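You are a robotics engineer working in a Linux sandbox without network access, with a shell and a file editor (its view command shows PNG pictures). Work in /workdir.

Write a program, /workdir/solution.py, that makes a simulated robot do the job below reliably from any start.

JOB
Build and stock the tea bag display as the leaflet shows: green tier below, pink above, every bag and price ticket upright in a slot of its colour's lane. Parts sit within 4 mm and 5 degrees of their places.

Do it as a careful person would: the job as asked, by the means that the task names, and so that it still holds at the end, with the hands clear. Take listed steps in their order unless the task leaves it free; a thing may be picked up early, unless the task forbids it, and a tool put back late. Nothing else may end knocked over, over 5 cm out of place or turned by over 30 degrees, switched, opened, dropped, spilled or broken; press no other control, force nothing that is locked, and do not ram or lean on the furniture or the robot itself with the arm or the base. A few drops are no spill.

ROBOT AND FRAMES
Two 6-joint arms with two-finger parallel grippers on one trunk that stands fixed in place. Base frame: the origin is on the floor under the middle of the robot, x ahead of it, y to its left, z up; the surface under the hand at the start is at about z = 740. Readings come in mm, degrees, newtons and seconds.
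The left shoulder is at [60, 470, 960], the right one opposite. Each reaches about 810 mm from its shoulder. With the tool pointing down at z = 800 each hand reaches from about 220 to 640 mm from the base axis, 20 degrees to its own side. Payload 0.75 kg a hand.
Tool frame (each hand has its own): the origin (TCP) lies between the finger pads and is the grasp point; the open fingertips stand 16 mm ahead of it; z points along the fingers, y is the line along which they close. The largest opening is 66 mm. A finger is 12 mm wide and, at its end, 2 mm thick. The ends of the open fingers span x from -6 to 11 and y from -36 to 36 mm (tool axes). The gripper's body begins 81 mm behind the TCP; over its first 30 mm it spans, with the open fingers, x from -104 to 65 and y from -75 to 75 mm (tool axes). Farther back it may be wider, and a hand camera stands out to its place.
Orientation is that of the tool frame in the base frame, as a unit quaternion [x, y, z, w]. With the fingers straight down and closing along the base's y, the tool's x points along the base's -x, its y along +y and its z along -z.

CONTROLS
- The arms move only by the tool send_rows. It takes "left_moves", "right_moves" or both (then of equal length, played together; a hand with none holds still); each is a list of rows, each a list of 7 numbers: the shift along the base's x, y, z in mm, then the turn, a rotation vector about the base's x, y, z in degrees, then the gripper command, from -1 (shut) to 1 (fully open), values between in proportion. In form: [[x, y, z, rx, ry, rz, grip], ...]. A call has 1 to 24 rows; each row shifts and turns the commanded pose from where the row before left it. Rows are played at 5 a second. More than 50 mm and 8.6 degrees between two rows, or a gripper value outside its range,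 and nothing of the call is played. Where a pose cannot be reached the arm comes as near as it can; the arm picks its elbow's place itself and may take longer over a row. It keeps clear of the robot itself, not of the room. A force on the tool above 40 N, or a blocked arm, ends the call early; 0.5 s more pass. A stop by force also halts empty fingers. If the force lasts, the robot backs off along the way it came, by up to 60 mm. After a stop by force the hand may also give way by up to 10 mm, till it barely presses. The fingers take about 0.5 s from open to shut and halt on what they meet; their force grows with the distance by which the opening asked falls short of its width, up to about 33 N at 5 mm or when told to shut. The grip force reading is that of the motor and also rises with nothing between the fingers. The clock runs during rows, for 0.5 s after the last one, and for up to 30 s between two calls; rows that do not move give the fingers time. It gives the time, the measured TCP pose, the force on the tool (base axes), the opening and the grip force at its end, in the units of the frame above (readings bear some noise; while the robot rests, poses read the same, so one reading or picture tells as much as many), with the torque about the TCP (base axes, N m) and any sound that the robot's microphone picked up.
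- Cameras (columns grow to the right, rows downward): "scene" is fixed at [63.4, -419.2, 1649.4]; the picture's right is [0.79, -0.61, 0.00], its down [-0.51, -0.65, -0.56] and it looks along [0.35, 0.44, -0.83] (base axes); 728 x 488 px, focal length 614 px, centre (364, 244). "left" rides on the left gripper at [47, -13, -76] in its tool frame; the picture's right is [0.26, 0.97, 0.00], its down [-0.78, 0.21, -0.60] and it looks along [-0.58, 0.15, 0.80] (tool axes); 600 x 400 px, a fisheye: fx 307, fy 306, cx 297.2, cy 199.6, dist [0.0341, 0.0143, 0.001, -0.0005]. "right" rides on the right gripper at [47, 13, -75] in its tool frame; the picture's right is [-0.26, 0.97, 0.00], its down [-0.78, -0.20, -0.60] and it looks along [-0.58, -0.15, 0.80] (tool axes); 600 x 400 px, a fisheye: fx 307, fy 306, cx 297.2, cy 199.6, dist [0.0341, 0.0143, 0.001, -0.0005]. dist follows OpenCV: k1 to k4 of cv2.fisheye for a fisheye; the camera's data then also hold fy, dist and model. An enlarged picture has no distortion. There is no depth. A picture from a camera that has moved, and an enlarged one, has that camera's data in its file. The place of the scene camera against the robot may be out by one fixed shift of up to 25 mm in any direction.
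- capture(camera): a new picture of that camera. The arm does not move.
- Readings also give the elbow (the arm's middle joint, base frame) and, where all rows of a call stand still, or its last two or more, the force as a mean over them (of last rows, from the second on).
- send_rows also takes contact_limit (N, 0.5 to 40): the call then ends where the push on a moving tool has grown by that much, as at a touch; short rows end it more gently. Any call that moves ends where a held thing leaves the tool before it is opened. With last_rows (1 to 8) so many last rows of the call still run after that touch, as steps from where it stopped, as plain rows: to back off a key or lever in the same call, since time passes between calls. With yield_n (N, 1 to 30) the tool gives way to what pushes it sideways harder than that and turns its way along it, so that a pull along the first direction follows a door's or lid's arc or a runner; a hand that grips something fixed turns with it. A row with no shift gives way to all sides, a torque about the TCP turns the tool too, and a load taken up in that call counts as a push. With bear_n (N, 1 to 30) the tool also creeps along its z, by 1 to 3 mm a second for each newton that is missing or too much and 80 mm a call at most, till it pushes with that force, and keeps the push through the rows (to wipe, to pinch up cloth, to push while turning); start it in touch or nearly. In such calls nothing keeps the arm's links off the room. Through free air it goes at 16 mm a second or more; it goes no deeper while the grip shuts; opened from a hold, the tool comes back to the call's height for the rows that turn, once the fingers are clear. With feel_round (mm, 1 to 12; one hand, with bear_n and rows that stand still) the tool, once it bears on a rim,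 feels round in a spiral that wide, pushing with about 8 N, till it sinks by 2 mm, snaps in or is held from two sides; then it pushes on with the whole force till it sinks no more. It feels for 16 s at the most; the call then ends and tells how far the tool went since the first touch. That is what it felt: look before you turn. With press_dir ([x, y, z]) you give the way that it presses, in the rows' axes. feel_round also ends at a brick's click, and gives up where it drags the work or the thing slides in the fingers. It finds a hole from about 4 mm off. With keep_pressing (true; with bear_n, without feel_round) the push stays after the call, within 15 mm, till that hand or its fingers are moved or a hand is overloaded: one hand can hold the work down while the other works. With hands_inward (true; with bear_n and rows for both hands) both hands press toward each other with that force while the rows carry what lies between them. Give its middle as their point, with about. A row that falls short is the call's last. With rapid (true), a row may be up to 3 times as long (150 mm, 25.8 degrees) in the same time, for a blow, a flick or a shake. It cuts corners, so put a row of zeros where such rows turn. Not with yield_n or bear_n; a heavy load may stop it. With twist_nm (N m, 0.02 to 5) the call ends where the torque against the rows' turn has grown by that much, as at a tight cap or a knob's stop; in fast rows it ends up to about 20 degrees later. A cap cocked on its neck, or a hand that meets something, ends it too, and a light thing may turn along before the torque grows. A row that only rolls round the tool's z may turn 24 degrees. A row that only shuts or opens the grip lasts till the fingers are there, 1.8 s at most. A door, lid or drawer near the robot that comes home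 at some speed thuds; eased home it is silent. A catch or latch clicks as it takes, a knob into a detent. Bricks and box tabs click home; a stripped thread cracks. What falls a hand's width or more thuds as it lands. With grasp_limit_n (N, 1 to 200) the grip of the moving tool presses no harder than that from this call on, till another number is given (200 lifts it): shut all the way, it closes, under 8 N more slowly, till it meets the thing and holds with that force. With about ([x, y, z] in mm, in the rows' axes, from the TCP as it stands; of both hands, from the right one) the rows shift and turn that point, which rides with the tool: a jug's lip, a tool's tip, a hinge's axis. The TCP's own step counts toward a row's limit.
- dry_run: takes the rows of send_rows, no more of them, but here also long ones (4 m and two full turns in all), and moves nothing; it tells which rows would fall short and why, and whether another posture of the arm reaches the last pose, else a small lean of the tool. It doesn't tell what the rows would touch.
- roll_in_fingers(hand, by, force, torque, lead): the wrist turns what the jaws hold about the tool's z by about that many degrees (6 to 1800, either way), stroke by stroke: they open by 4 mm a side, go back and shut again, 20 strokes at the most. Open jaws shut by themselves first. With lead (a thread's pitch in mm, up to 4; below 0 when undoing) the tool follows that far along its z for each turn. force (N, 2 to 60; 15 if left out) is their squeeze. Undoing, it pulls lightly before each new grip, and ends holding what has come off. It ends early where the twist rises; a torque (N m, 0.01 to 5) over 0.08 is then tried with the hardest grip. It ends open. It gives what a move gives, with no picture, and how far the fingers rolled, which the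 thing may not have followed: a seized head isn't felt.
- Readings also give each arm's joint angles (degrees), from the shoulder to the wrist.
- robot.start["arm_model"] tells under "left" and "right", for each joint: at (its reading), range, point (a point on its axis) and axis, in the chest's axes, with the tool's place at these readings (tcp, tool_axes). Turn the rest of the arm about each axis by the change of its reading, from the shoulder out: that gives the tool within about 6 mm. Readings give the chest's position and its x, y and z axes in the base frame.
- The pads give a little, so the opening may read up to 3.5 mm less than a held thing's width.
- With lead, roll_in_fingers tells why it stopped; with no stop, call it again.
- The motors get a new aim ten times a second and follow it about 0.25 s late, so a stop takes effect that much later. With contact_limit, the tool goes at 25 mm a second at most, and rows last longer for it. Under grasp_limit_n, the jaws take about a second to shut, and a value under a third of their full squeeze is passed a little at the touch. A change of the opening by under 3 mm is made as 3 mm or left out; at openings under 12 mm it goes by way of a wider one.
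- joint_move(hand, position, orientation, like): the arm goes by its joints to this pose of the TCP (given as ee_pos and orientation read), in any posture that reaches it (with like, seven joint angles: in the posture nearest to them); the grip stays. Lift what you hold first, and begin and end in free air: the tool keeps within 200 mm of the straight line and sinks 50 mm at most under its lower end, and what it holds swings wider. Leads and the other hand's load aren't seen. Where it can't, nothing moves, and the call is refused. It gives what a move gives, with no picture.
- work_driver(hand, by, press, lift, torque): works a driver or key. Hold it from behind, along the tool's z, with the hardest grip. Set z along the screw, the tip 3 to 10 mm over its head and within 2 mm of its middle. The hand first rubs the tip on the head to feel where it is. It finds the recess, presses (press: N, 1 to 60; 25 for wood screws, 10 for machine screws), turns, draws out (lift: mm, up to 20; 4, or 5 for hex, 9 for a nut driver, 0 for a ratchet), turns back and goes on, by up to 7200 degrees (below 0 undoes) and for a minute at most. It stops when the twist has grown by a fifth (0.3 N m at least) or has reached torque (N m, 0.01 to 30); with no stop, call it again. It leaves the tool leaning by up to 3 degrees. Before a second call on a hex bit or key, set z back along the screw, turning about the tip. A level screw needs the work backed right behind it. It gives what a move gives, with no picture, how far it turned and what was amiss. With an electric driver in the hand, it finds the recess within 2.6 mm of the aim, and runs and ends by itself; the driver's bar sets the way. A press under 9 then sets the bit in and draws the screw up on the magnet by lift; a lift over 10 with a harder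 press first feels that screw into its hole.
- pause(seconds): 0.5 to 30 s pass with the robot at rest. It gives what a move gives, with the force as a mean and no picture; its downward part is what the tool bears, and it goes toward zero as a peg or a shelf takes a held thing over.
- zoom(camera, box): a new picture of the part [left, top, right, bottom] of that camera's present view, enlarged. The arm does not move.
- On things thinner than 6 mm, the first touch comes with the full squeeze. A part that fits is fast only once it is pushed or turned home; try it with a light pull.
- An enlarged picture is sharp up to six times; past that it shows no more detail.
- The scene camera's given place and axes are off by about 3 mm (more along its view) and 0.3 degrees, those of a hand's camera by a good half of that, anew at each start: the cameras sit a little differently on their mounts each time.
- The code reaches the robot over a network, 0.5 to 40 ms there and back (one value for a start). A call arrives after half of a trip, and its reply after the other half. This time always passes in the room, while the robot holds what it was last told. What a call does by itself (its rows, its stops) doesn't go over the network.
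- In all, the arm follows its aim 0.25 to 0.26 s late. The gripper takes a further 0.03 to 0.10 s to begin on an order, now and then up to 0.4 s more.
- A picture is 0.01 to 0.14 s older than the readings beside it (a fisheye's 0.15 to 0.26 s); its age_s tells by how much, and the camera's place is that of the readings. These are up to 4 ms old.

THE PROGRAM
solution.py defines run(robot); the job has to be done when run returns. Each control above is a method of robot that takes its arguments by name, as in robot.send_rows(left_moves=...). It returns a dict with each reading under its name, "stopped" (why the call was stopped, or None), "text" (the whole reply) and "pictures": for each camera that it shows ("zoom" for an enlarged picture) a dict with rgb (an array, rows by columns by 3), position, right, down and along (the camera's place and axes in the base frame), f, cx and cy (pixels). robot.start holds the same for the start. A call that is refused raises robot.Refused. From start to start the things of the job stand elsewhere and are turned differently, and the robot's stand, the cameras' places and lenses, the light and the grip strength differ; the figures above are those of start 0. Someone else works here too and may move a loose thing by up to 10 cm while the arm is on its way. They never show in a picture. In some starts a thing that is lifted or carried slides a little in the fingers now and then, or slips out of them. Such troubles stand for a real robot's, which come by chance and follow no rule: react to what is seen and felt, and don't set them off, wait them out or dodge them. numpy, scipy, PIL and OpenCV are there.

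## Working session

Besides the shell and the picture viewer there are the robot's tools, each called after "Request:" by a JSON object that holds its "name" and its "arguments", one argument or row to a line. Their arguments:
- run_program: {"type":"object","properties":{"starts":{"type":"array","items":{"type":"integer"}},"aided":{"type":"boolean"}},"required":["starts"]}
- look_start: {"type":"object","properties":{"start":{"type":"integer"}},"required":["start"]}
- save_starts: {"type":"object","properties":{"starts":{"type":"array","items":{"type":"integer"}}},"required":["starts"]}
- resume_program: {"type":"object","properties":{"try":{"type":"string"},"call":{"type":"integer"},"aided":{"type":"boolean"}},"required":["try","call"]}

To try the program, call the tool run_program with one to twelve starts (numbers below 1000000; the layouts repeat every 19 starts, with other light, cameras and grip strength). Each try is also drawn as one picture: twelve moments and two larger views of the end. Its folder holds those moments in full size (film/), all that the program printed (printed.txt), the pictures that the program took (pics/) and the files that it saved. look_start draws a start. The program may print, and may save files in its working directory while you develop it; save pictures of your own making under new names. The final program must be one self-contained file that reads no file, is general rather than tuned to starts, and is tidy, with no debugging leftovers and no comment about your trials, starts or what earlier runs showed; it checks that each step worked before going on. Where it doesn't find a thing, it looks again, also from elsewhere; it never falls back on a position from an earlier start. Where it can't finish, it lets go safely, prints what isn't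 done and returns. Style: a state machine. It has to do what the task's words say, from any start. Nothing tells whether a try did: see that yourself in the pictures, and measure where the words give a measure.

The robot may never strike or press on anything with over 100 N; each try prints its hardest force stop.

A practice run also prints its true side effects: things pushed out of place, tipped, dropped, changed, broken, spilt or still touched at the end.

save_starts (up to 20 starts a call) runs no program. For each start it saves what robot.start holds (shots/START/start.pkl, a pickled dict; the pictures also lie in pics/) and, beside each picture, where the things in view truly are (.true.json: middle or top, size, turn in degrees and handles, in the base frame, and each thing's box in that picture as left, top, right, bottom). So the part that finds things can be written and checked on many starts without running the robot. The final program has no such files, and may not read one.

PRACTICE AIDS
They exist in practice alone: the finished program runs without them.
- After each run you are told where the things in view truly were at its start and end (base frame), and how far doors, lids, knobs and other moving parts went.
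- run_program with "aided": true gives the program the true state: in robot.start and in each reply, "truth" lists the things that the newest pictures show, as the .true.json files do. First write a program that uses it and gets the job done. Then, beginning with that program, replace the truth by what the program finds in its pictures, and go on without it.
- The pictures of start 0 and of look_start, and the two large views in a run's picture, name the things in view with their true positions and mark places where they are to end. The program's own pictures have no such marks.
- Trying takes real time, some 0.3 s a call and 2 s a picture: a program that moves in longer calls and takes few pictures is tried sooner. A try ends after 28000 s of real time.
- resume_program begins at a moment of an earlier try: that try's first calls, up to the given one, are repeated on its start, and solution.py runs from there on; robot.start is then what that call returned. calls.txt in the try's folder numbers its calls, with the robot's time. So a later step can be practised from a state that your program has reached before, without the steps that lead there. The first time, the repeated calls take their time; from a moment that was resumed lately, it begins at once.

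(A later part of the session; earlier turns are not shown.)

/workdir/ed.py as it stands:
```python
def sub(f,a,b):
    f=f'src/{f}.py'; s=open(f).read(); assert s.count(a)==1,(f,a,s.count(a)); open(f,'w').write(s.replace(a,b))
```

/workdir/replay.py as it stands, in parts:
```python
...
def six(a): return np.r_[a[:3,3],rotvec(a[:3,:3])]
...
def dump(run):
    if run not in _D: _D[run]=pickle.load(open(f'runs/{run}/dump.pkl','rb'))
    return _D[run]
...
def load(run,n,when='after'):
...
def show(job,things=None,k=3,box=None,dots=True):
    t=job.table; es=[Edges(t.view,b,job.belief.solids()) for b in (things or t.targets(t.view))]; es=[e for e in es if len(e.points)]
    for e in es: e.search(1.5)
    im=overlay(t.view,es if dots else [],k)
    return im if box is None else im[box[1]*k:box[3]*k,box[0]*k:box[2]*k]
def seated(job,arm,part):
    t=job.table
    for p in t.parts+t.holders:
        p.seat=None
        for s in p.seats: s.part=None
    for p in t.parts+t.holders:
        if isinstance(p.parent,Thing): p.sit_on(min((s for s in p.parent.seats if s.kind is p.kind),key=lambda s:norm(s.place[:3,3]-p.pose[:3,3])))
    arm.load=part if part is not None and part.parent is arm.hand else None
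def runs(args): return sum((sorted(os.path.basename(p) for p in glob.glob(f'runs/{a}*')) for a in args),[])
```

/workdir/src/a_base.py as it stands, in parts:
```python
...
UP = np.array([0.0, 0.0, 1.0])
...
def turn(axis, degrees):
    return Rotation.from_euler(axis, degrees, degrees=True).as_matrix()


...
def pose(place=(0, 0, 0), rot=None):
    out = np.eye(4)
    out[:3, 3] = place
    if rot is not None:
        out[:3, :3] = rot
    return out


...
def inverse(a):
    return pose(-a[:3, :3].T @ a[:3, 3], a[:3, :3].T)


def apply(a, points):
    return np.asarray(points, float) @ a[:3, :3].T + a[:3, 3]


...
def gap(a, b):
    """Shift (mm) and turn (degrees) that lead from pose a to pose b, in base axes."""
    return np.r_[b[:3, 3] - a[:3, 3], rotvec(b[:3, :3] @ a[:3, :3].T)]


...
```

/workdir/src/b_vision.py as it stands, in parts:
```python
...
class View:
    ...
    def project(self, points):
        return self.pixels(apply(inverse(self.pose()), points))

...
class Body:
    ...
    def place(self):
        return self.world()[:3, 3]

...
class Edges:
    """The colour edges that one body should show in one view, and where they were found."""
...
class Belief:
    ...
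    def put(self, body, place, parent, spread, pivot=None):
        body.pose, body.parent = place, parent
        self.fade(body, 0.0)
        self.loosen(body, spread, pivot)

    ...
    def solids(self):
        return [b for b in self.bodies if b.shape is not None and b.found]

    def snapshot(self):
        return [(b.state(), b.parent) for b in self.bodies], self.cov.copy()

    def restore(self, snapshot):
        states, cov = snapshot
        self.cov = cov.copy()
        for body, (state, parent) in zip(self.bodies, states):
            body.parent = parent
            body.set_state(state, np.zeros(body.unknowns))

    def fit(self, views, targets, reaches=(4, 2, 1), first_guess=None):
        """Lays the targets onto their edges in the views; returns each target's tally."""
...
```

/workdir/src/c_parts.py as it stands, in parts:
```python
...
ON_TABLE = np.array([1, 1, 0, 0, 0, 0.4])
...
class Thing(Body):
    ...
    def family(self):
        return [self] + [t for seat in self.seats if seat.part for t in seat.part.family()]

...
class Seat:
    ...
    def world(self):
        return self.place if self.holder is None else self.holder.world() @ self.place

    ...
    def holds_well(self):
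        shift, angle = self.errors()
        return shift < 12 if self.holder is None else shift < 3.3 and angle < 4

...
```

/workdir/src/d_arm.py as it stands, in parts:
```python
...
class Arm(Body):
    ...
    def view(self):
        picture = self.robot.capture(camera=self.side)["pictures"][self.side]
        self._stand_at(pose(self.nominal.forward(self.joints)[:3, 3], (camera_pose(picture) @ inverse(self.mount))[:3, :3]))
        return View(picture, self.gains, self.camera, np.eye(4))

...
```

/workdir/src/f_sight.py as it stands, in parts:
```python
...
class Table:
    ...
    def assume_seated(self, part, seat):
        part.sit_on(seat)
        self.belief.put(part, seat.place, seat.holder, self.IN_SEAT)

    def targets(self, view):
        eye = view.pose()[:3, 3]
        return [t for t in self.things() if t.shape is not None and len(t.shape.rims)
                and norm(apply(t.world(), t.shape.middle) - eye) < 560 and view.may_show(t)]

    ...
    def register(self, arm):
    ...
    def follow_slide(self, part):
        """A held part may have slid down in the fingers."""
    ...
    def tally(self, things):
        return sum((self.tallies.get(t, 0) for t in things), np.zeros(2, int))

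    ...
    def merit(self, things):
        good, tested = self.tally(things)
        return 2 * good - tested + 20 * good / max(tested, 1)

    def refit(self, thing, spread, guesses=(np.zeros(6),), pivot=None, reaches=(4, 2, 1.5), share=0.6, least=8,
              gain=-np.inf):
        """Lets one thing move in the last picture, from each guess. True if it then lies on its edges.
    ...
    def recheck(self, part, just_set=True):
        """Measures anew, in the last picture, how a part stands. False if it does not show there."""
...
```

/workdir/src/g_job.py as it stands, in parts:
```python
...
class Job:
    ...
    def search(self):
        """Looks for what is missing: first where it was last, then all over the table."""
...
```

View /workdir/m.png

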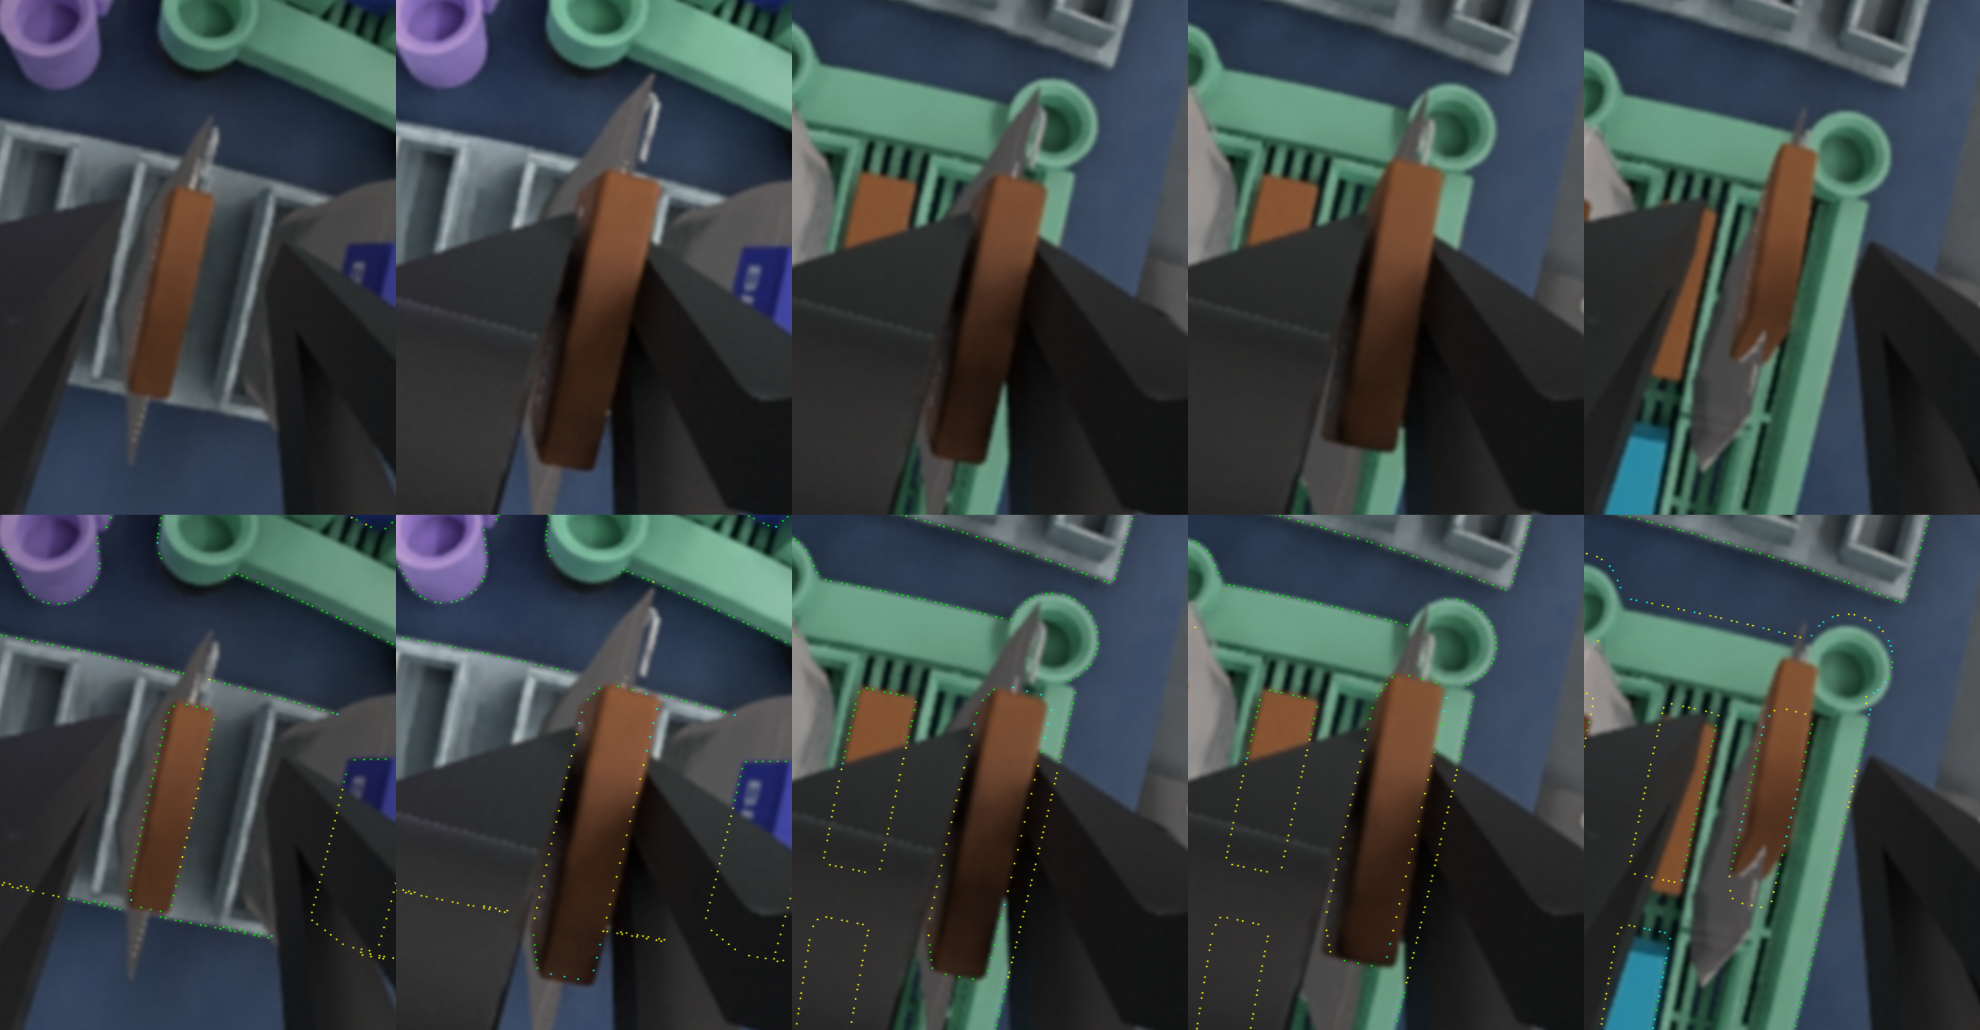

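```bash
cd /workdir; cat t_jam.py; python3 t_jam.py 2>&1 | tail -30
```

```text
import re,glob,collections
C=collections.Counter(); out=[]
for f in sorted(glob.glob('runs/01[89]_*/log.txt')+glob.glob('runs/02*/log.txt')):
    for blk in open(f).read().split('TASK ')[1:]:
        h=blk.split('\n')[0]; kind='ticket' if 'ticket' in h else 'bag' if 'bag' in h else 'post' if 'post' in h else 'tier'
        if '  insert' not in blk: continue
        n=blk.count('  unjam'); C[kind,min(n,6)]+=1
        if n and kind=='ticket': out.append(f"{f.split('/')[1]} {h.split()[0][0]} {h.split()[1]} t{re.search(r'tilt=(\d+)',h)[1]} x{n}")
print(sorted(C.items())); print('; '.join(out))
[(('bag', 0), 770), (('bag', 1), 7), (('bag', 3), 2), (('post', 0), 293), (('post', 1), 1), (('ticket', 0), 179), (('ticket', 1), 3), (('ticket', 2), 1), (('ticket', 6), 14), (('tier', 0), 171), (('tier', 1), 1), (('tier', 4), 3), (('tier', 6), 4)]
020_start34 l blue t45 x6; 020_start34 l blue t45 x6; 020_start34 l blue t45 x6; 020_start34 l blue t45 x6; 020_start34 l blue t45 x6; 020_start34 l blue t45 x6; 020_start34 l blue t45 x6; 020_start34 l blue t45 x6; 020_start34 l blue t45 x6; 020_start34 l blue t45 x6; 020_start34 l blue t45 x6; 020_start34 l blue t45 x6; 020_start47 l red t22 x1; 021_start53 l yellow t28 x1; 021_start62 l yellow t22 x6; 021_start71 l red t15 x6; 022_start90 l yellow t22 x2; 023_start109 l blue t22 x1
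```

```bash
cd /workdir && cat > t2.py <<'E'
from replay import *
for n in (42,43,44,45,46,49,50):
    job,arm,part=load('023_start107',n); seated(job,arm,part); t=job.table
    top=(0,0,100); p0=part.pose.copy()
    t.tallies=dict(job.belief.fit([t.view],t.targets(t.view),(1.5,)))
    before,tal=job.belief.snapshot(),t.tallies
    print(n,t.tally([part]),t.merit([part]))
    for sp in (t.SLIDE,(0.2,3,5,4,.3,.3)):
      for down in (0,4,8):
        job.belief.restore(before); t.tallies=tal
        t.refit(part,sp,[np.array([0,0,-down,0,0,0])],UP*100,share=.3)
        print('   ',down,t.tally([part]),round(t.merit([part]),1),six(inverse(p0@pose(top))@part.pose@pose(top)))
E
./py t2.py
```

```text
42 [15 24] 18.5
    0 [23 26] 37.7 [-0.05  0.04  2.46  0.   -0.08 -0.17]
    4 [24 26] 40.5 [-0.05  0.04  2.47  0.   -0.08 -0.16]
    8 [24 26] 40.5 [-0.05  0.04  2.47  0.   -0.08 -0.16]
    0 [23 26] 37.7 [-0.04  0.07  2.43 -0.39 -0.09 -0.15]
    4 [23 26] 37.7 [-0.04  0.08  2.42 -0.44 -0.08 -0.15]
    8 [24 26] 40.5 [-0.04  0.07  2.46 -0.44 -0.09 -0.15]
43 [24 25] 42.2
    0 [25 25] 45.0 [ 0.08  0.33 -1.3   0.16 -0.01  0.06]
    4 [25 25] 45.0 [ 0.08  0.33 -1.29  0.16 -0.01  0.06]
    8 [25 25] 45.0 [ 0.08  0.33 -1.29  0.16 -0.01  0.06]
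    0 [24 24] 44.0 [ 0.08  0.32 -1.41  1.47 -0.01  0.02]
    4 [24 24] 44.0 [ 0.08  0.32 -1.41  1.45 -0.01  0.02]
    8 [24 24] 44.0 [ 0.08  0.32 -1.41  1.45 -0.01  0.02]
44 [23 24] 41.16666666666667
    0 [23 24] 41.2 [ 0.04 -0.03 -0.39  1.16 -0.04  0.18]
    4 [23 24] 41.2 [ 0.04 -0.03 -0.39  1.16 -0.04  0.18]
    8 [23 24] 41.2 [ 0.04 -0.03 -0.39  1.16 -0.04  0.18]
    0 [24 24] 44.0 [ 0.04 -0.12 -0.41  3.67 -0.05  0.15]
    4 [24 24] 44.0 [ 0.03 -0.12 -0.42  3.69 -0.05  0.15]
    8 [24 24] 44.0 [ 0.04 -0.12 -0.43  3.68 -0.05  0.15]
45 [22 23] 40.130434782608695
    0 [23 24] 41.2 [ 0.09 -0.07 -0.08  1.02 -0.05  0.23]
    4 [23 24] 41.2 [ 0.1  -0.08 -0.15  1.09 -0.07  0.27]
    8 [23 24] 41.2 [ 0.09 -0.07 -0.08  1.03 -0.05  0.23]
    0 [23 25] 39.4 [ 0.1  -0.19  0.08  3.76 -0.07  0.27]
    4 [23 25] 39.4 [ 0.1  -0.19  0.08  3.76 -0.07  0.27]
    8 [23 25] 39.4 [ 0.1  -0.19  0.08  3.75 -0.07  0.27]
46 [18 25] 25.4
    0 [17 26] 21.1 [ 0.07 -0.08 -0.39  1.03  0.04  0.08]
    4 [17 26] 21.1 [ 0.07 -0.08 -0.4   1.04  0.04  0.08]
    8 [17 26] 21.1 [ 0.07 -0.08 -0.41  1.03  0.04  0.08]
    0 [18 25] 25.4 [ 0.07 -0.13 -0.3   2.57  0.03  0.08]
    4 [18 25] 25.4 [ 0.07 -0.13 -0.29  2.71  0.03  0.08]
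    8 [18 25] 25.4 [ 0.07 -0.13 -0.29  2.66  0.03  0.08]
49 [19 35] 13.857142857142858
    0 [19 35] 13.9 [-0.03  0.12 -0.02  0.1   0.12  0.2 ]
    4 [19 35] 13.9 [-0.03  0.13 -0.04  0.1   0.13  0.2 ]
    8 [19 35] 13.9 [-0.03  0.13 -0.03  0.09  0.12  0.2 ]
    0 [22 32] 25.8 [0.02 0.43 1.3  3.03 0.1  0.2 ]
    4 [23 32] 28.4 [0.02 0.46 1.4  3.24 0.1  0.21]
    8 [23 33] 26.9 [0.03 0.64 1.62 3.51 0.09 0.22]
50 [16 31] 11.32258064516129
    0 [13 31] 3.4 [-0.1   0.21  0.29  0.06  0.08  0.07]
    4 [14 31] 6.0 [-0.1   0.22  0.3   0.06  0.08  0.07]
    8 [15 31] 8.7 [-0.1   0.24  0.32  0.06  0.08  0.07]
    0 [18 27] 22.3 [-0.02  0.72  1.73  2.92  0.05  0.09]
    4 [17 27] 19.6 [-0.03  0.77  1.47  1.98  0.06  0.08]
    8 [18 27] 22.3 [-0.03  0.88  1.71  2.36  0.06  0.09]
```

```bash
cd /workdir && cat > t_shove.py <<'E'
from replay import *
import time
R=[]
for run in runs(sys.argv[1:]):
  for n,L in enumerate(dump(run)['looks']):
    if L['state'] not in('verify','align'): continue
    job,arm,part=load(run,n,'after'); seated(job,arm,part); t=job.table
    sn=job.belief.snapshot()
    tg=t.targets(t.view)
    t.tallies={}
    for b in tg:
        e=Edges(t.view,b,job.belief.solids())
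        if len(e.points): e.search(1.5); t.tallies[b]=e.tally()
    for h in t.holders:
        if h.parent is not None or h not in t.tallies: continue
        g,w=t.tally(h.family())
        if w<60: continue
        R.append(g/w)
        if g<.8*w:
            p0=h.pose.copy(); m0=t.merit(h.family()); tal=t.tallies; t0=time.time()
            t.refit(h,ON_TABLE*5,reaches=t.WIDE,share=.5)
            d=six(inverse(p0)@h.pose)[[0,1,5]]; m=t.merit(h.family())
            if m-m0>12: print(run[1:3],run[9:],n,L['state'],h,(int(g),int(w)),'->',t.tally(h.family()),round(m-m0),d)
            job.belief.restore(sn); t.tallies=tal
print(len(R),np.percentile(R,[1,5,10,25,50]))
E
(./py t_shove.py 023_start10 > o1.txt &  ./py t_shove.py 022 > o2.txt; wait); cat o1.txt o2.txt | cut -c1-120
```

```text
23 100 31 align green tier (100, 126) -> [112 127] 25 [ 0.1  -0.99  0.15]
23 100 40 verify pink tier (60, 77) -> [67 77] 16 [1.98 0.15 0.69]
23 100 40 verify caddy (36, 122) -> [105 133] 137 [0.92 5.7  0.18]
23 102 39 align green tier (60, 102) -> [ 98 102] 83 [ 1.05 -2.01  0.73]
23 102 39 align pink tier (47, 64) -> [56 61] 25 [ 0.41 -1.41  0.86]
23 102 39 align caddy (78, 106) -> [ 83 105] 12 [ 0.1  -0.08  0.3 ]
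23 102 40 verify caddy (43, 136) -> [100 142] 116 [-0.    3.67 -0.02]
23 102 56 align green tier (129, 171) -> [138 175] 15 [-0.25  0.01 -0.24]
23 102 57 verify green tier (215, 270) -> [227 270] 25 [-0.31  0.13 -0.19]
23 103 31 verify caddy (32, 67) -> [68 75] 73 [-0.18 -3.54  0.63]
23 104 39 align caddy (10, 69) -> [46 72] 79 [ 2.7   5.41 -0.05]
23 104 40 verify caddy (19, 89) -> [69 97] 102 [ 2.14  5.84 -0.29]
23 105 34 align green tier (70, 104) -> [ 79 101] 23 [-2.94 -0.    0.99]
23 106 27 verify caddy (47, 62) -> [63 68] 29 [ 0.06 -2.2   0.49]
23 107 47 verify green tier (159, 322) -> [256 309] 214 [-0.15  4.46 -0.15]
23 107 50 align green tier (129, 167) -> [165 171] 72 [ 0.31  4.24 -0.26]
23 107 51 verify green tier (144, 221) -> [178 218] 74 [ 0.1   4.61 -0.11]
23 107 54 align green tier (130, 169) -> [166 167] 78 [ 0.03  4.33 -0.05]
23 107 55 verify green tier (136, 213) -> [187 216] 104 [-0.01  4.5   0.01]
23 107 58 align green tier (130, 171) -> [165 173] 72 [ 0.23  4.26 -0.17]
23 107 59 verify green tier (145, 203) -> [172 195] 65 [ 0.1   4.44 -0.04]
23 107 62 align green tier (126, 159) -> [154 164] 54 [ 0.05  4.09 -0.02]
23 107 64 verify green tier (135, 217) -> [169 215] 73 [-0.06  4.73  0.03]
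23 107 68 align green tier (166, 220) -> [198 227] 59 [-0.01  4.19 -0.04]
23 107 69 align green tier (168, 223) -> [183 225] 29 [-0.03  1.63  0.  ]
23 107 73 align green tier (78, 116) -> [ 83 114] 13 [-1.44  0.01 -1.06]
23 107 87 verify green tier (172, 218) -> [179 220] 12 [ 0.07  0.03 -0.02]
23 108 31 verify caddy (21, 62) -> [69 72] 98 [-0.34 -4.2   0.27]
23 109 27 align green tier (93, 122) -> [106 126] 24 [-2.33 -0.01 -0.87]
23 109 44 align green tier (148, 208) -> [158 190] 40 [ 0.13 -0.01 -0.  ]
23 109 48 align caddy (48, 73) -> [59 72] 26 [ 0.17 -2.   -0.03]
625 [0.26 0.66 0.76 0.85 0.91]
22 84 29 verify caddy (35, 83) -> [82 86] 102 [-0.42 -3.24  0.64]
22 84 32 align caddy (49, 78) -> [77 77] 64 [-0.18 -1.24  0.32]
22 85 33 verify caddy (37, 62) -> [60 65] 50 [ 0.12 -2.78 -0.18]
22 86 37 align green tier (172, 235) -> [171 211] 24 [-0.01 -0.07 -0.02]
22 86 38 verify green tier (275, 349) -> [275 332] 18 [-0.05 -0.04 -0.02]
22 86 58 align caddy (149, 211) -> [179 204] 70 [ 0.72 -0.07  0.19]
22 88 45 align caddy (46, 62) -> [57 60] 28 [ 0.38  2.52 -0.  ]
22 88 61 align green tier (75, 110) -> [ 80 108] 13 [0.1  0.5  0.06]
22 89 61 align green tier (86, 117) -> [ 90 112] 14 [ 0.71  0.35 -0.26]
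22 90 38 align green tier (95, 129) -> [107 128] 27 [-2.26  0.05 -0.83]
22 90 42 align caddy (11, 77) -> [74 87] 130 [-0.78 -2.78 -0.11]
22 90 43 verify caddy (14, 79) -> [80 91] 134 [-0.92 -2.81 -0.06]
22 90 50 align caddy (53, 75) -> [66 74] 31 [ 0.12 -1.2  -0.27]
22 90 55 verify green tier (252, 337) -> [261 338] 17 [0.05 0.   0.02]
22 90 58 align caddy (39, 72) -> [60 71] 49 [ 0.46 -2.21 -0.05]
22 91 30 verify caddy (43, 89) -> [75 80] 82 [ 0.11 -4.28  0.26]
22 91 34 verify caddy (100, 126) -> [115 123] 36 [ 0.09 -1.33  0.  ]
22 91 37 align caddy (74, 96) -> [92 95] 41 [ 0.72 -1.22 -0.32]
22 91 47 verify caddy (52, 87) -> [71 84] 46 [ 0.42  1.48 -0.12]
22 92 28 align caddy (6, 92) -> [89 91] 185 [-1.59 -2.91  0.19]
22 92 29 verify caddy (2, 92) -> [88 90] 193 [-1.96 -3.    0.18]
22 92 33 verify caddy (39, 63) -> [60 65] 46 [ 0.04  3.05 -0.24]
22 93 24 align caddy (46, 88) -> [74 86] 65 [ 0.51  1.35 -0.04]
22 93 25 verify caddy (71, 109) -> [ 84 103] 35 [0.22 2.04 0.24]
22 93 32 align caddy (44, 70) -> [55 68] 28 [ 0.14 -2.03  0.22]
22 93 33 verify caddy (49, 75) -> [78 83] 56 [-0.01 -3.24 -0.24]
22 94 17 verify pink tier (153, 263) -> [212 288] 96 [ 0.65 -0.03 -0.92]
22 94 25 verify caddy (26, 62) -> [63 77] 67 [ 0.32  2.82 -0.58]
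22 94 29 verify caddy (35, 60) -> [64 65] 61 [ 0.02  1.28 -0.03]
22 94 68 verify caddy (52, 75) -> [59 74] 17 [-0.03 -1.8   0.05]
22 99 33 verify caddy (48, 66) -> [65 70] 34 [-0.36  2.17  0.2 ]
22 99 40 align caddy (45, 62) -> [50 59] 15 [0.58 2.28 0.31]
22 99 52 align green tier (180, 228) -> [187 227] 16 [-0.04 -0.1   0.05]
22 99 54 verify green tier (240, 302) -> [247 302] 14 [-0.04  0.    0.02]
692 [0.26 0.63 0.77 0.84 0.9 ]
```

```bash
cd /workdir && cat > t2.py <<'E'
from replay import *
for n in (47,48,51,52,55,59,64,65):
    job,arm,part=load('023_start107',n); seated(job,arm,part); t=job.table
    if part.parent is None: t.assume_seated(part,t.green.seats[5]); part.found=True
    t.tallies=dict(job.belief.fit([t.view],t.targets(t.view),(1.5,)))
    t.refit(t.green,ON_TABLE*5,reaches=t.WIDE,share=.5)
    before,tal=job.belief.snapshot(),t.tallies
    out=[]
    for lean in (0,4,8,12,16):
        job.belief.restore(before); t.tallies=tal
        job.belief.put(part,part.seat.place@pose((0,-18,100),turn('x',lean))@pose((0,0,-100+lean*.6)),t.green,t.IN_SEAT*.1)
        t.tallies[part]=np.zeros(2,int)
        t.refit(part,(1.5,4,3,.2,1,1.5),reaches=(6,3,1.5),share=.1)
        out.append(f"{lean}:{t.tally([part])} {six(inverse(part.seat.place)@part.pose)[1:3].round(1)}")
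    print(n,*out)
E
./py t2.py; grep -h "judge.*bag.*REDO" runs/0[12]*/log.txt | cut -c1-120 | head -20; grep -l "judge.*bag.*REDO" runs/0[12]*/log.txt
```

```text
47 0:[40 49] [-17.7   1. ] 4:[43 51] [-10.5   3. ] 8:[44 50] [-3.6  4.8] 12:[44 51] [3.4 8. ] 16:[40 52] [ 9.9 11.2]
48 0:[30 43] [-17.3   0.6] 4:[32 42] [-9.9  3.2] 8:[36 45] [-3.3  4.7] 12:[39 45] [3.1 7. ] 16:[44 49] [ 8.4 12.2]
51 0:[36 44] [-17.3   0.5] 4:[40 44] [-9.8  2.8] 8:[40 43] [-2.   5.5] 12:[41 45] [3.1 8.5] 16:[42 46] [ 9.4 11.9]
52 0:[37 42] [-16.7   1.2] 4:[35 41] [-9.7  2.6] 8:[41 45] [-3.1  4.1] 12:[42 47] [3.9 7.4] 16:[43 46] [10.4 10.3]
55 0:[36 43] [-16.1   0.1] 4:[40 44] [-8.6  2.3] 8:[40 44] [-1.2  5.2] 12:[41 45] [5.9 8.3] 16:[41 46] [12.4 11.5]
59 0:[40 46] [-14.5   0.9] 4:[40 45] [-7.4  2.6] 8:[43 49] [-0.   5.4] 12:[44 50] [7.  8.4] 16:[43 50] [ 9.3 13.3]
64 0:[28 42] [-15.9  -0.8] 4:[27 44] [-8.1  1.9] 8:[24 45] [-2.   4.7] 12:[28 41] [1.1 9.6] 16:[32 43] [ 7.3 13. ]
65 0:[36 39] [-20.1   0.7] 4:[33 38] [-12.8   3.4] 8:[35 37] [-5.9  5.9] 12:[32 37] [1.2 9.9] 16:[33 38] [ 7.8 13.2]
   judge blue tea bag [-0.1 -2.9  3.1  5.8  0.2  2.5] [42 49] err 8.7 6.4 REDO
   judge blue tea bag [ 0.3 -0.6  5.6  5.  -0.4  0.8] [39 43] err 7.5 5.1 REDO
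   judge blue tea bag [ 0.3 -0.2  4.9  5.5 -0.7  1.3] [39 41] err 7.0 5.7 REDO
   judge blue tea bag [ 2.8 -2.9  3.3  3.6 -0.6  0.7] [43 46] err 7.4 3.8 REDO
runs/023_start107/log.txt
```

```bash
cd /workdir && cp -r src old/src_ctx7
cat > e1.py <<'E'
from ed import sub
sub('f_sight','''        before, tallies, depth = self.belief.snapshot(), self.tallies, part.seat.depth
        askew = min(np.degrees(depth / 2 / part.hull.high[1]), 6)
        guesses = [np.array([0, 0, depth * up, askew * side, 0, 0]) for up, side in ((0.5, 1), (0.5, -1), (1, 0))]
        self.refit(part, (0.5, 1.5, depth / 2, askew, 0.5, 0.5), guesses, share=0.7, least=20, gain=12)
        off = gap(part.seat.place, part.pose)
        if off[2] > depth + 1.5 or (abs(off[3]) < 0.6 * askew and off[2] < 0.8 * depth):
            self.belief.restore(before)
            self.tallies = tallies
''','''        seat, before, tallies = part.seat, self.belief.snapshot(), self.tallies
        askew = np.degrees(np.arcsin(min(seat.depth / 2 / part.hull.high[1], 0.28)))
        best = (self.merit(part.family()) + 12, tallies, before)
        for up, side in ((0.5, 1), (0.5, -1), (1, 0)):
            caught = pose((0, side * askew * 0.4, seat.depth * up), turn("x", side * askew))
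            self.belief.restore(before)
            self.belief.put(part, seat.place @ caught, seat.holder, seat.play)
            self.tallies = tallies
            fits = self.refit(part, (0, 4, 2, 1, 0, 0), reaches=(6, 3, 1.5), share=0.7, least=20)
            off = gap(seat.place @ caught, part.pose)
            if fits and abs(off[2]) < 0.25 * seat.depth and self.merit(part.family()) > best[0]:
                best = (self.merit(part.family()), self.tallies, self.belief.snapshot())
        self.tallies = best[1]
        self.belief.restore(best[2])
''')
sub('f_sight','''        if arm.load is not None:
            self.follow_slide(arm.load)
''','''        for holder in fixed:
            self.follow_shove(holder)
        if arm.load is not None:
            self.follow_slide(arm.load)

    def follow_shove(self, holder):
        """The holders are light: a part that catches may have pushed one aside."""
        good, tested = self.tally(holder.family())
        if tested >= 60 and good < 0.85 * tested:
            self.refit(holder, ON_TABLE * 5, reaches=self.WIDE, share=0.75, gain=40)
''')
sub('g_job','part.redone >= 4','part.redone >= 6')
E
python3 e1.py && cat > t_ver.py <<'E'
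from replay import *
import time
N=0;T=0
for run in runs(sys.argv[1:]):
  for n,L in enumerate(dump(run)['looks']):
    if L['state'] not in('verify',): continue
    job,arm,part=load(run,n,'before'); seated(job,arm,part); t=job.table
    if part.parent is None: continue
    N+=1; t0=time.time(); t.register(arm); ok=t.recheck(part); T+=time.time()-t0
    if not ok or not part.seat.holds_well(): print(run[1:3],run[9:],n,part,ok,t.tally([part]),six(inverse(part.seat.place)@part.pose).round(1))
print(N,T/N)
E
(./py t_ver.py 023 > o1.txt &  ./py t_ver.py 022 021_start6 021_start71 > o2.txt; wait); cat o1.txt o2.txt | cut -c1-120
```

```text
23 100 44 yellow tea bag True [40 52] [ 0.8 -0.1 19.1 -0.1  0.9  0.3]
23 100 104 yellow price ticket True [24 32] [-0.  -0.  -0.   0.   4.1  0.9]
23 107 47 blue tea bag True [42 50] [ 0.6  8.9  9.9 15.4  0.3  1.6]
23 107 51 blue tea bag True [41 44] [-0.   9.4  9.8 15.5 -0.1  0.7]
23 107 55 blue tea bag True [42 44] [-0.1 11.1 10.1 15.4 -0.3  0.9]
23 107 59 blue tea bag True [45 50] [ 1.5 12.  10.2 15.2  0.3  0.3]
23 107 64 blue tea bag False [ 4 34] [-0.4  0.2  0.  -0.  -0.5 -0. ]
23 109 49 yellow tea bag True [38 46] [ 1.2  0.9 18.4 -0.   1.4 -0.2]
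251 0.4124256472188638
22 87 64 pink tier False [ 41 295] [0. 0. 0. 0. 0. 0.]
22 89 86 yellow tea bag True [41 51] [ 1.3 -1.  19.6  0.2  0.5  0.3]
22 90 59 yellow tea bag True [41 47] [ 1.6  0.4 19.1 -0.   1.1 -0.2]
22 91 94 yellow tea bag True [40 51] [ 0.7  1.8 19.  -0.2  0.6  0.4]
21 60 42 yellow tea bag True [38 51] [ 1.6 -1.  20.  -0.   0.6 -0.3]
21 64 41 yellow tea bag True [35 49] [ 1.2  0.4 19.  -0.1  1.1  0.3]
403 0.3546808872270229
```

```bash
cd /workdir && for s in 102 105; do L=runs/023_start$s/log.txt; grep -n -B12 -A8 '^!' $L | cut -c1-200 | sed 's/  */ /g' | head -64; echo; done; grep -h -A1 "^  check_grip" runs/023*/log.txt | grep -o "part \[[ 0-9]*\]" | tr -d '[]' | awk '{printf "%.2f ", $2/$3}' | tr ' ' '\n' | sort | head -8 | tr '\n' ' '
```

```text
363- move c351 l by [ 85.4 -395.1 -204.3] off [ 0.4 0.6 -0.7 0.2 0.1 0.2] f [-3.7 4.3 0.9] o 37.6 
364- look 71 c353 0.1s hand [ 0.3 0.2 0.9 -0.3 -0.1 0.1] all [668 741] part [0 0] seat [ 0.7 -0.8 -0.3 0.4 0.2 0. ] BAD post[22 41]
365-TASK left pink tier from [500.8 71.2 740. ] to [352. 74.3 879. ] Grip(tilt=15, camera_above=True, offset=0) cost 3.0 t=722.9
366- move c357 l by [ 148. -32.7 -104.5] off [ 0.1 0.5 2.1 -0.2 -0.1 0.1] f [-9.6 7.1 1.1] o 42.6 
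367- look 72 c358 0.1s hand [-0.4 -0.1 0.1 -0.1 -0.1 0.1] all [298 400] part [256 327] seat [ 1.8 -1.9 -0. 0. 0. 0.1] BAD green tier[ 5 12] yellow tea bag[ 6 16]
368- grasp c358
369- move c359 l by [ 0.7 -0.4 -33.5] off [-1.3 -2.8 2.4 -0.2 0. -0.4] f [-9.2 6.4 3.5] o 42.5 
370- move c360 l by [ 1.2 2.7 -2.4] off [-0.6 -3.1 2.1 -0.4 -0.1 -0.3] f [-1.3 -1. 5.3] o 42.6 
371- move c361 l by [ 0.6 3.1 -2.1] off [-0.4 -3. 2. -0.3 -0.2 -0.3] f [ 1.3 -2.4 6.8] o 42.4 
372- move c362 l by [ 0.4 3. -2. ] off [-0.3 -3.1 2. -0.3 -0.2 -0.3] f [-3. 0.6 5.7] o 42.4 
373- move c363 l by [ 0.3 3.1 -2. ] off [-0.1 -3.1 2. -0.5 -0.2 -0.3] f [ 4.4 -5.6 7.3] o 42.2 
374- move c364 l by [ 0.1 3.1 -2. ] off [-0.5 -1.7 1.9 -0.1 -0.1 0.1] f [-0.1 -3. 6.8] o 42.6 
375:!Trouble('the fingers missed the pink tier')
376- recover c365
377- move c368 l by [ 0. 0. 35.] off [-0.8 2.2 -6.5 0.3 0.4 0.2] f [-0.2 -1. -3.9] o 43.4 
378-TASK left pink tier from [501. 71.1 740. ] to [352. 74.3 879. ] Grip(tilt=15, camera_above=True, offset=0) cost 3.0 t=749.4
379- move c370 l by [ 0.2 -8.3 7.5] off [ 1.3 0.4 -1.2 0.4 -0.2 0.1] f [-0.8 0.6 -2.5] o 43.4 
380- look 73 c371 0.6s hand [-0. -0.3 -0.2 -0.3 -0.1 -0. ] all [ 48 386] part [ 21 323] seat [ 1.9 -1.9 -0. 0. 0. 0.1] BAD green tier[ 7 15] pink tier[ 21 323] caddy[14 32]
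381:!Trouble('the pink tier is not where it was')
382- recover c371
383- move c373 l by [-0. 0. 35.] off [-1.1 0. -0.7 0.1 0. -0.3] f [ 0.5 0.2 -3.8] o 43.4 
384- search c373
385- move c375 l by [ -0.7 20.5 103.8] off [ 2.2 6. -3.4 0.4 0.6 0.4] f [ 5.8 -4.6 -1.6] o 43.4 
386- look 74 c377 0.1s hand [ 0.1 0.2 -0.2 -0.1 -0.1 0.1] all [249 312] BAD post[ 2 22]
387- located pink tier [572. 117.6 2.2] ['pink [195 228]']
388-TASK left pink tier from [572. 117.6 740. ] to [352.1 74.7 879. ] Grip(tilt=0, camera_above=True, offset=72) cost 23.8 t=762.5
389- move c380 l by [ 66.2 91.4 -135.4] off [ 1.9 4. -0.9 -0.2 0.1 0.8] f [-13.3 7.7 0.3] o 43.0 

87- opening 29.8 33.7
88- check_grip c93
89- look 21 c94 0.3s hand [ 0. -0.2 0.2 0.2 0.1 0. ] all [195 254] part [195 254] inhand [-0. -0.3 0.2 0.2 0.2 0.1] sd [0.2 0.4 0.4] 
90- lift c94
91- move c95 r by [ 0. -0. 32.] off [-1.6 -0. -5.5 -0.3 0.7 -0.1] f [ 0.5 1. -6. ] o 29.8 
92- look 22 c96 0.4s hand [0. 0. 0. 0.3 0. 0.1] all [176 274] part [176 274] inhand [ 0. -0.3 0.2 0.2 0.2 0.1] sd [0.2 0.3 0.3] 
93- carry c96
94- move c99 r by [143.6 11.3 -53.2] off [ 0.1 0.5 -0.6 -0.1 -0. -0. ] f [-11.9 -7. 1.3] o 29.8 
95- align c99
96- look 23 c100 0.3s hand [-0.5 -0.2 0.2 0.3 0. 0.1] all [260 400] part [171 242] inhand [-0.1 -0.2 -0.3 0.2 -0.2 0. ] sd [0.2 0.4 0.4] BAD green tier[ 89 150]
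97- insert c100
98- move c101 r by [ 0.5 -0.3 -12. ] off [-1.6 0.8 -0.2 -0.3 0. 0.1] f [-5.8 -3.8 2.4] o 29.8 
99:!Trouble('the right arm cannot reach')
100- recover c101
101- move c103 r by [ 0. 0. 35.] off [-2.2 -1.3 -6.6 -0.3 0.6 0. ] f [ 8.1 4.6 -5.8] o 29.8 
102- carry c103
103- move c105 r by [ 4.2 0.4 -15.5] off [-1.1 -0.1 -0.5 -0.1 0.1 -0.1] f [-12.8 -7.1 2.4] o 29.8 
104- align c105
105- look 24 c106 0.3s hand [-0.1 0.2 0.1 0.3 -0. 0. ] all [266 425] part [165 245] inhand [-0.2 -0.1 -0.4 0.2 -0.3 0. ] sd [0.2 0.3 0.3] BAD green tier[ 99 170]
106- move c107 r by [ 1.2 -0.1 -9.6] off [-1.4 0.1 -1.5 -0.1 0.4 0.4] f [-4.9 -3.5 0.3] o 29.8 
107- insert c107
108:!Trouble('the right arm cannot reach')
109- recover c107
110- move c109 r by [ 0. -0. 35.] off [-0.6 -1. -2.8 -0.3 0.2 -0.2] f [11.9 7.7 -6.4] o 29.8 
111- turn_back c109
112- carry c109
113- move c112 r by [-142.2 -7.7 18.9] off [ 1.5 0.6 1.4 0.1 -0.6 0.5] f [ 8. 4.9 -5.7] o 29.8 
114- align c112
115- look 25 c113 0.3s hand [ 0.1 0. 0. 0.3 0. -0. ] all [204 272] part [204 272] inhand [-0.1 -0.3 0.2 0.3 0.1 0.1] sd [0.2 0.4 0.4] 
116- move c114 r by [ -1.8 -0.5 -11.9] off [-0.6 0.2 1. -0.1 -0.2 0.2] f [-0.9 -1.6 0.6] o 29.8 

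0.63 0.66 0.67 0.71 0.71 0.71 0.72 0.72 
```

```bash
cd /workdir && cat > t1.py <<'E'
from replay import *
ims=[]
for run,n in (('023_start100',44),('023_start109',49),('022_start89',86),('021_start60',42)):
    job,arm,part=load(run,n,'before'); seated(job,arm,part); t=job.table
    t.register(arm); sn=job.belief.snapshot(); tal=t.tallies
    t.recheck(part,False); print(t.tally([part]),six(inverse(part.seat.place)@part.pose))
    c=t.view.project(apply(part.world(),(0,0,95))).astype(int); box=(c[0]-50,c[1]-70,c[0]+50,c[1]+70)
    a=show(job,k=4,box=box)
    job.belief.restore(sn); t.tallies=tal; t.recheck(part)
    ims.append(np.vstack([a,show(job,k=4,box=box)]))
cv2.imwrite('m.png',np.hstack(ims)[...,::-1])
E
./py t1.py
```

```text
[26 51] [ 0.7  -1.75  0.15  0.12 -0.47  0.31]
[33 50] [ 1.33 -0.22  0.12  0.04 -0.15  0.28]
[30 50] [ 1.44 -0.11  0.09 -0.05 -0.6   0.14]
[32 50] [ 1.51 -0.32  0.11 -0.06 -0.54 -1.67]
```

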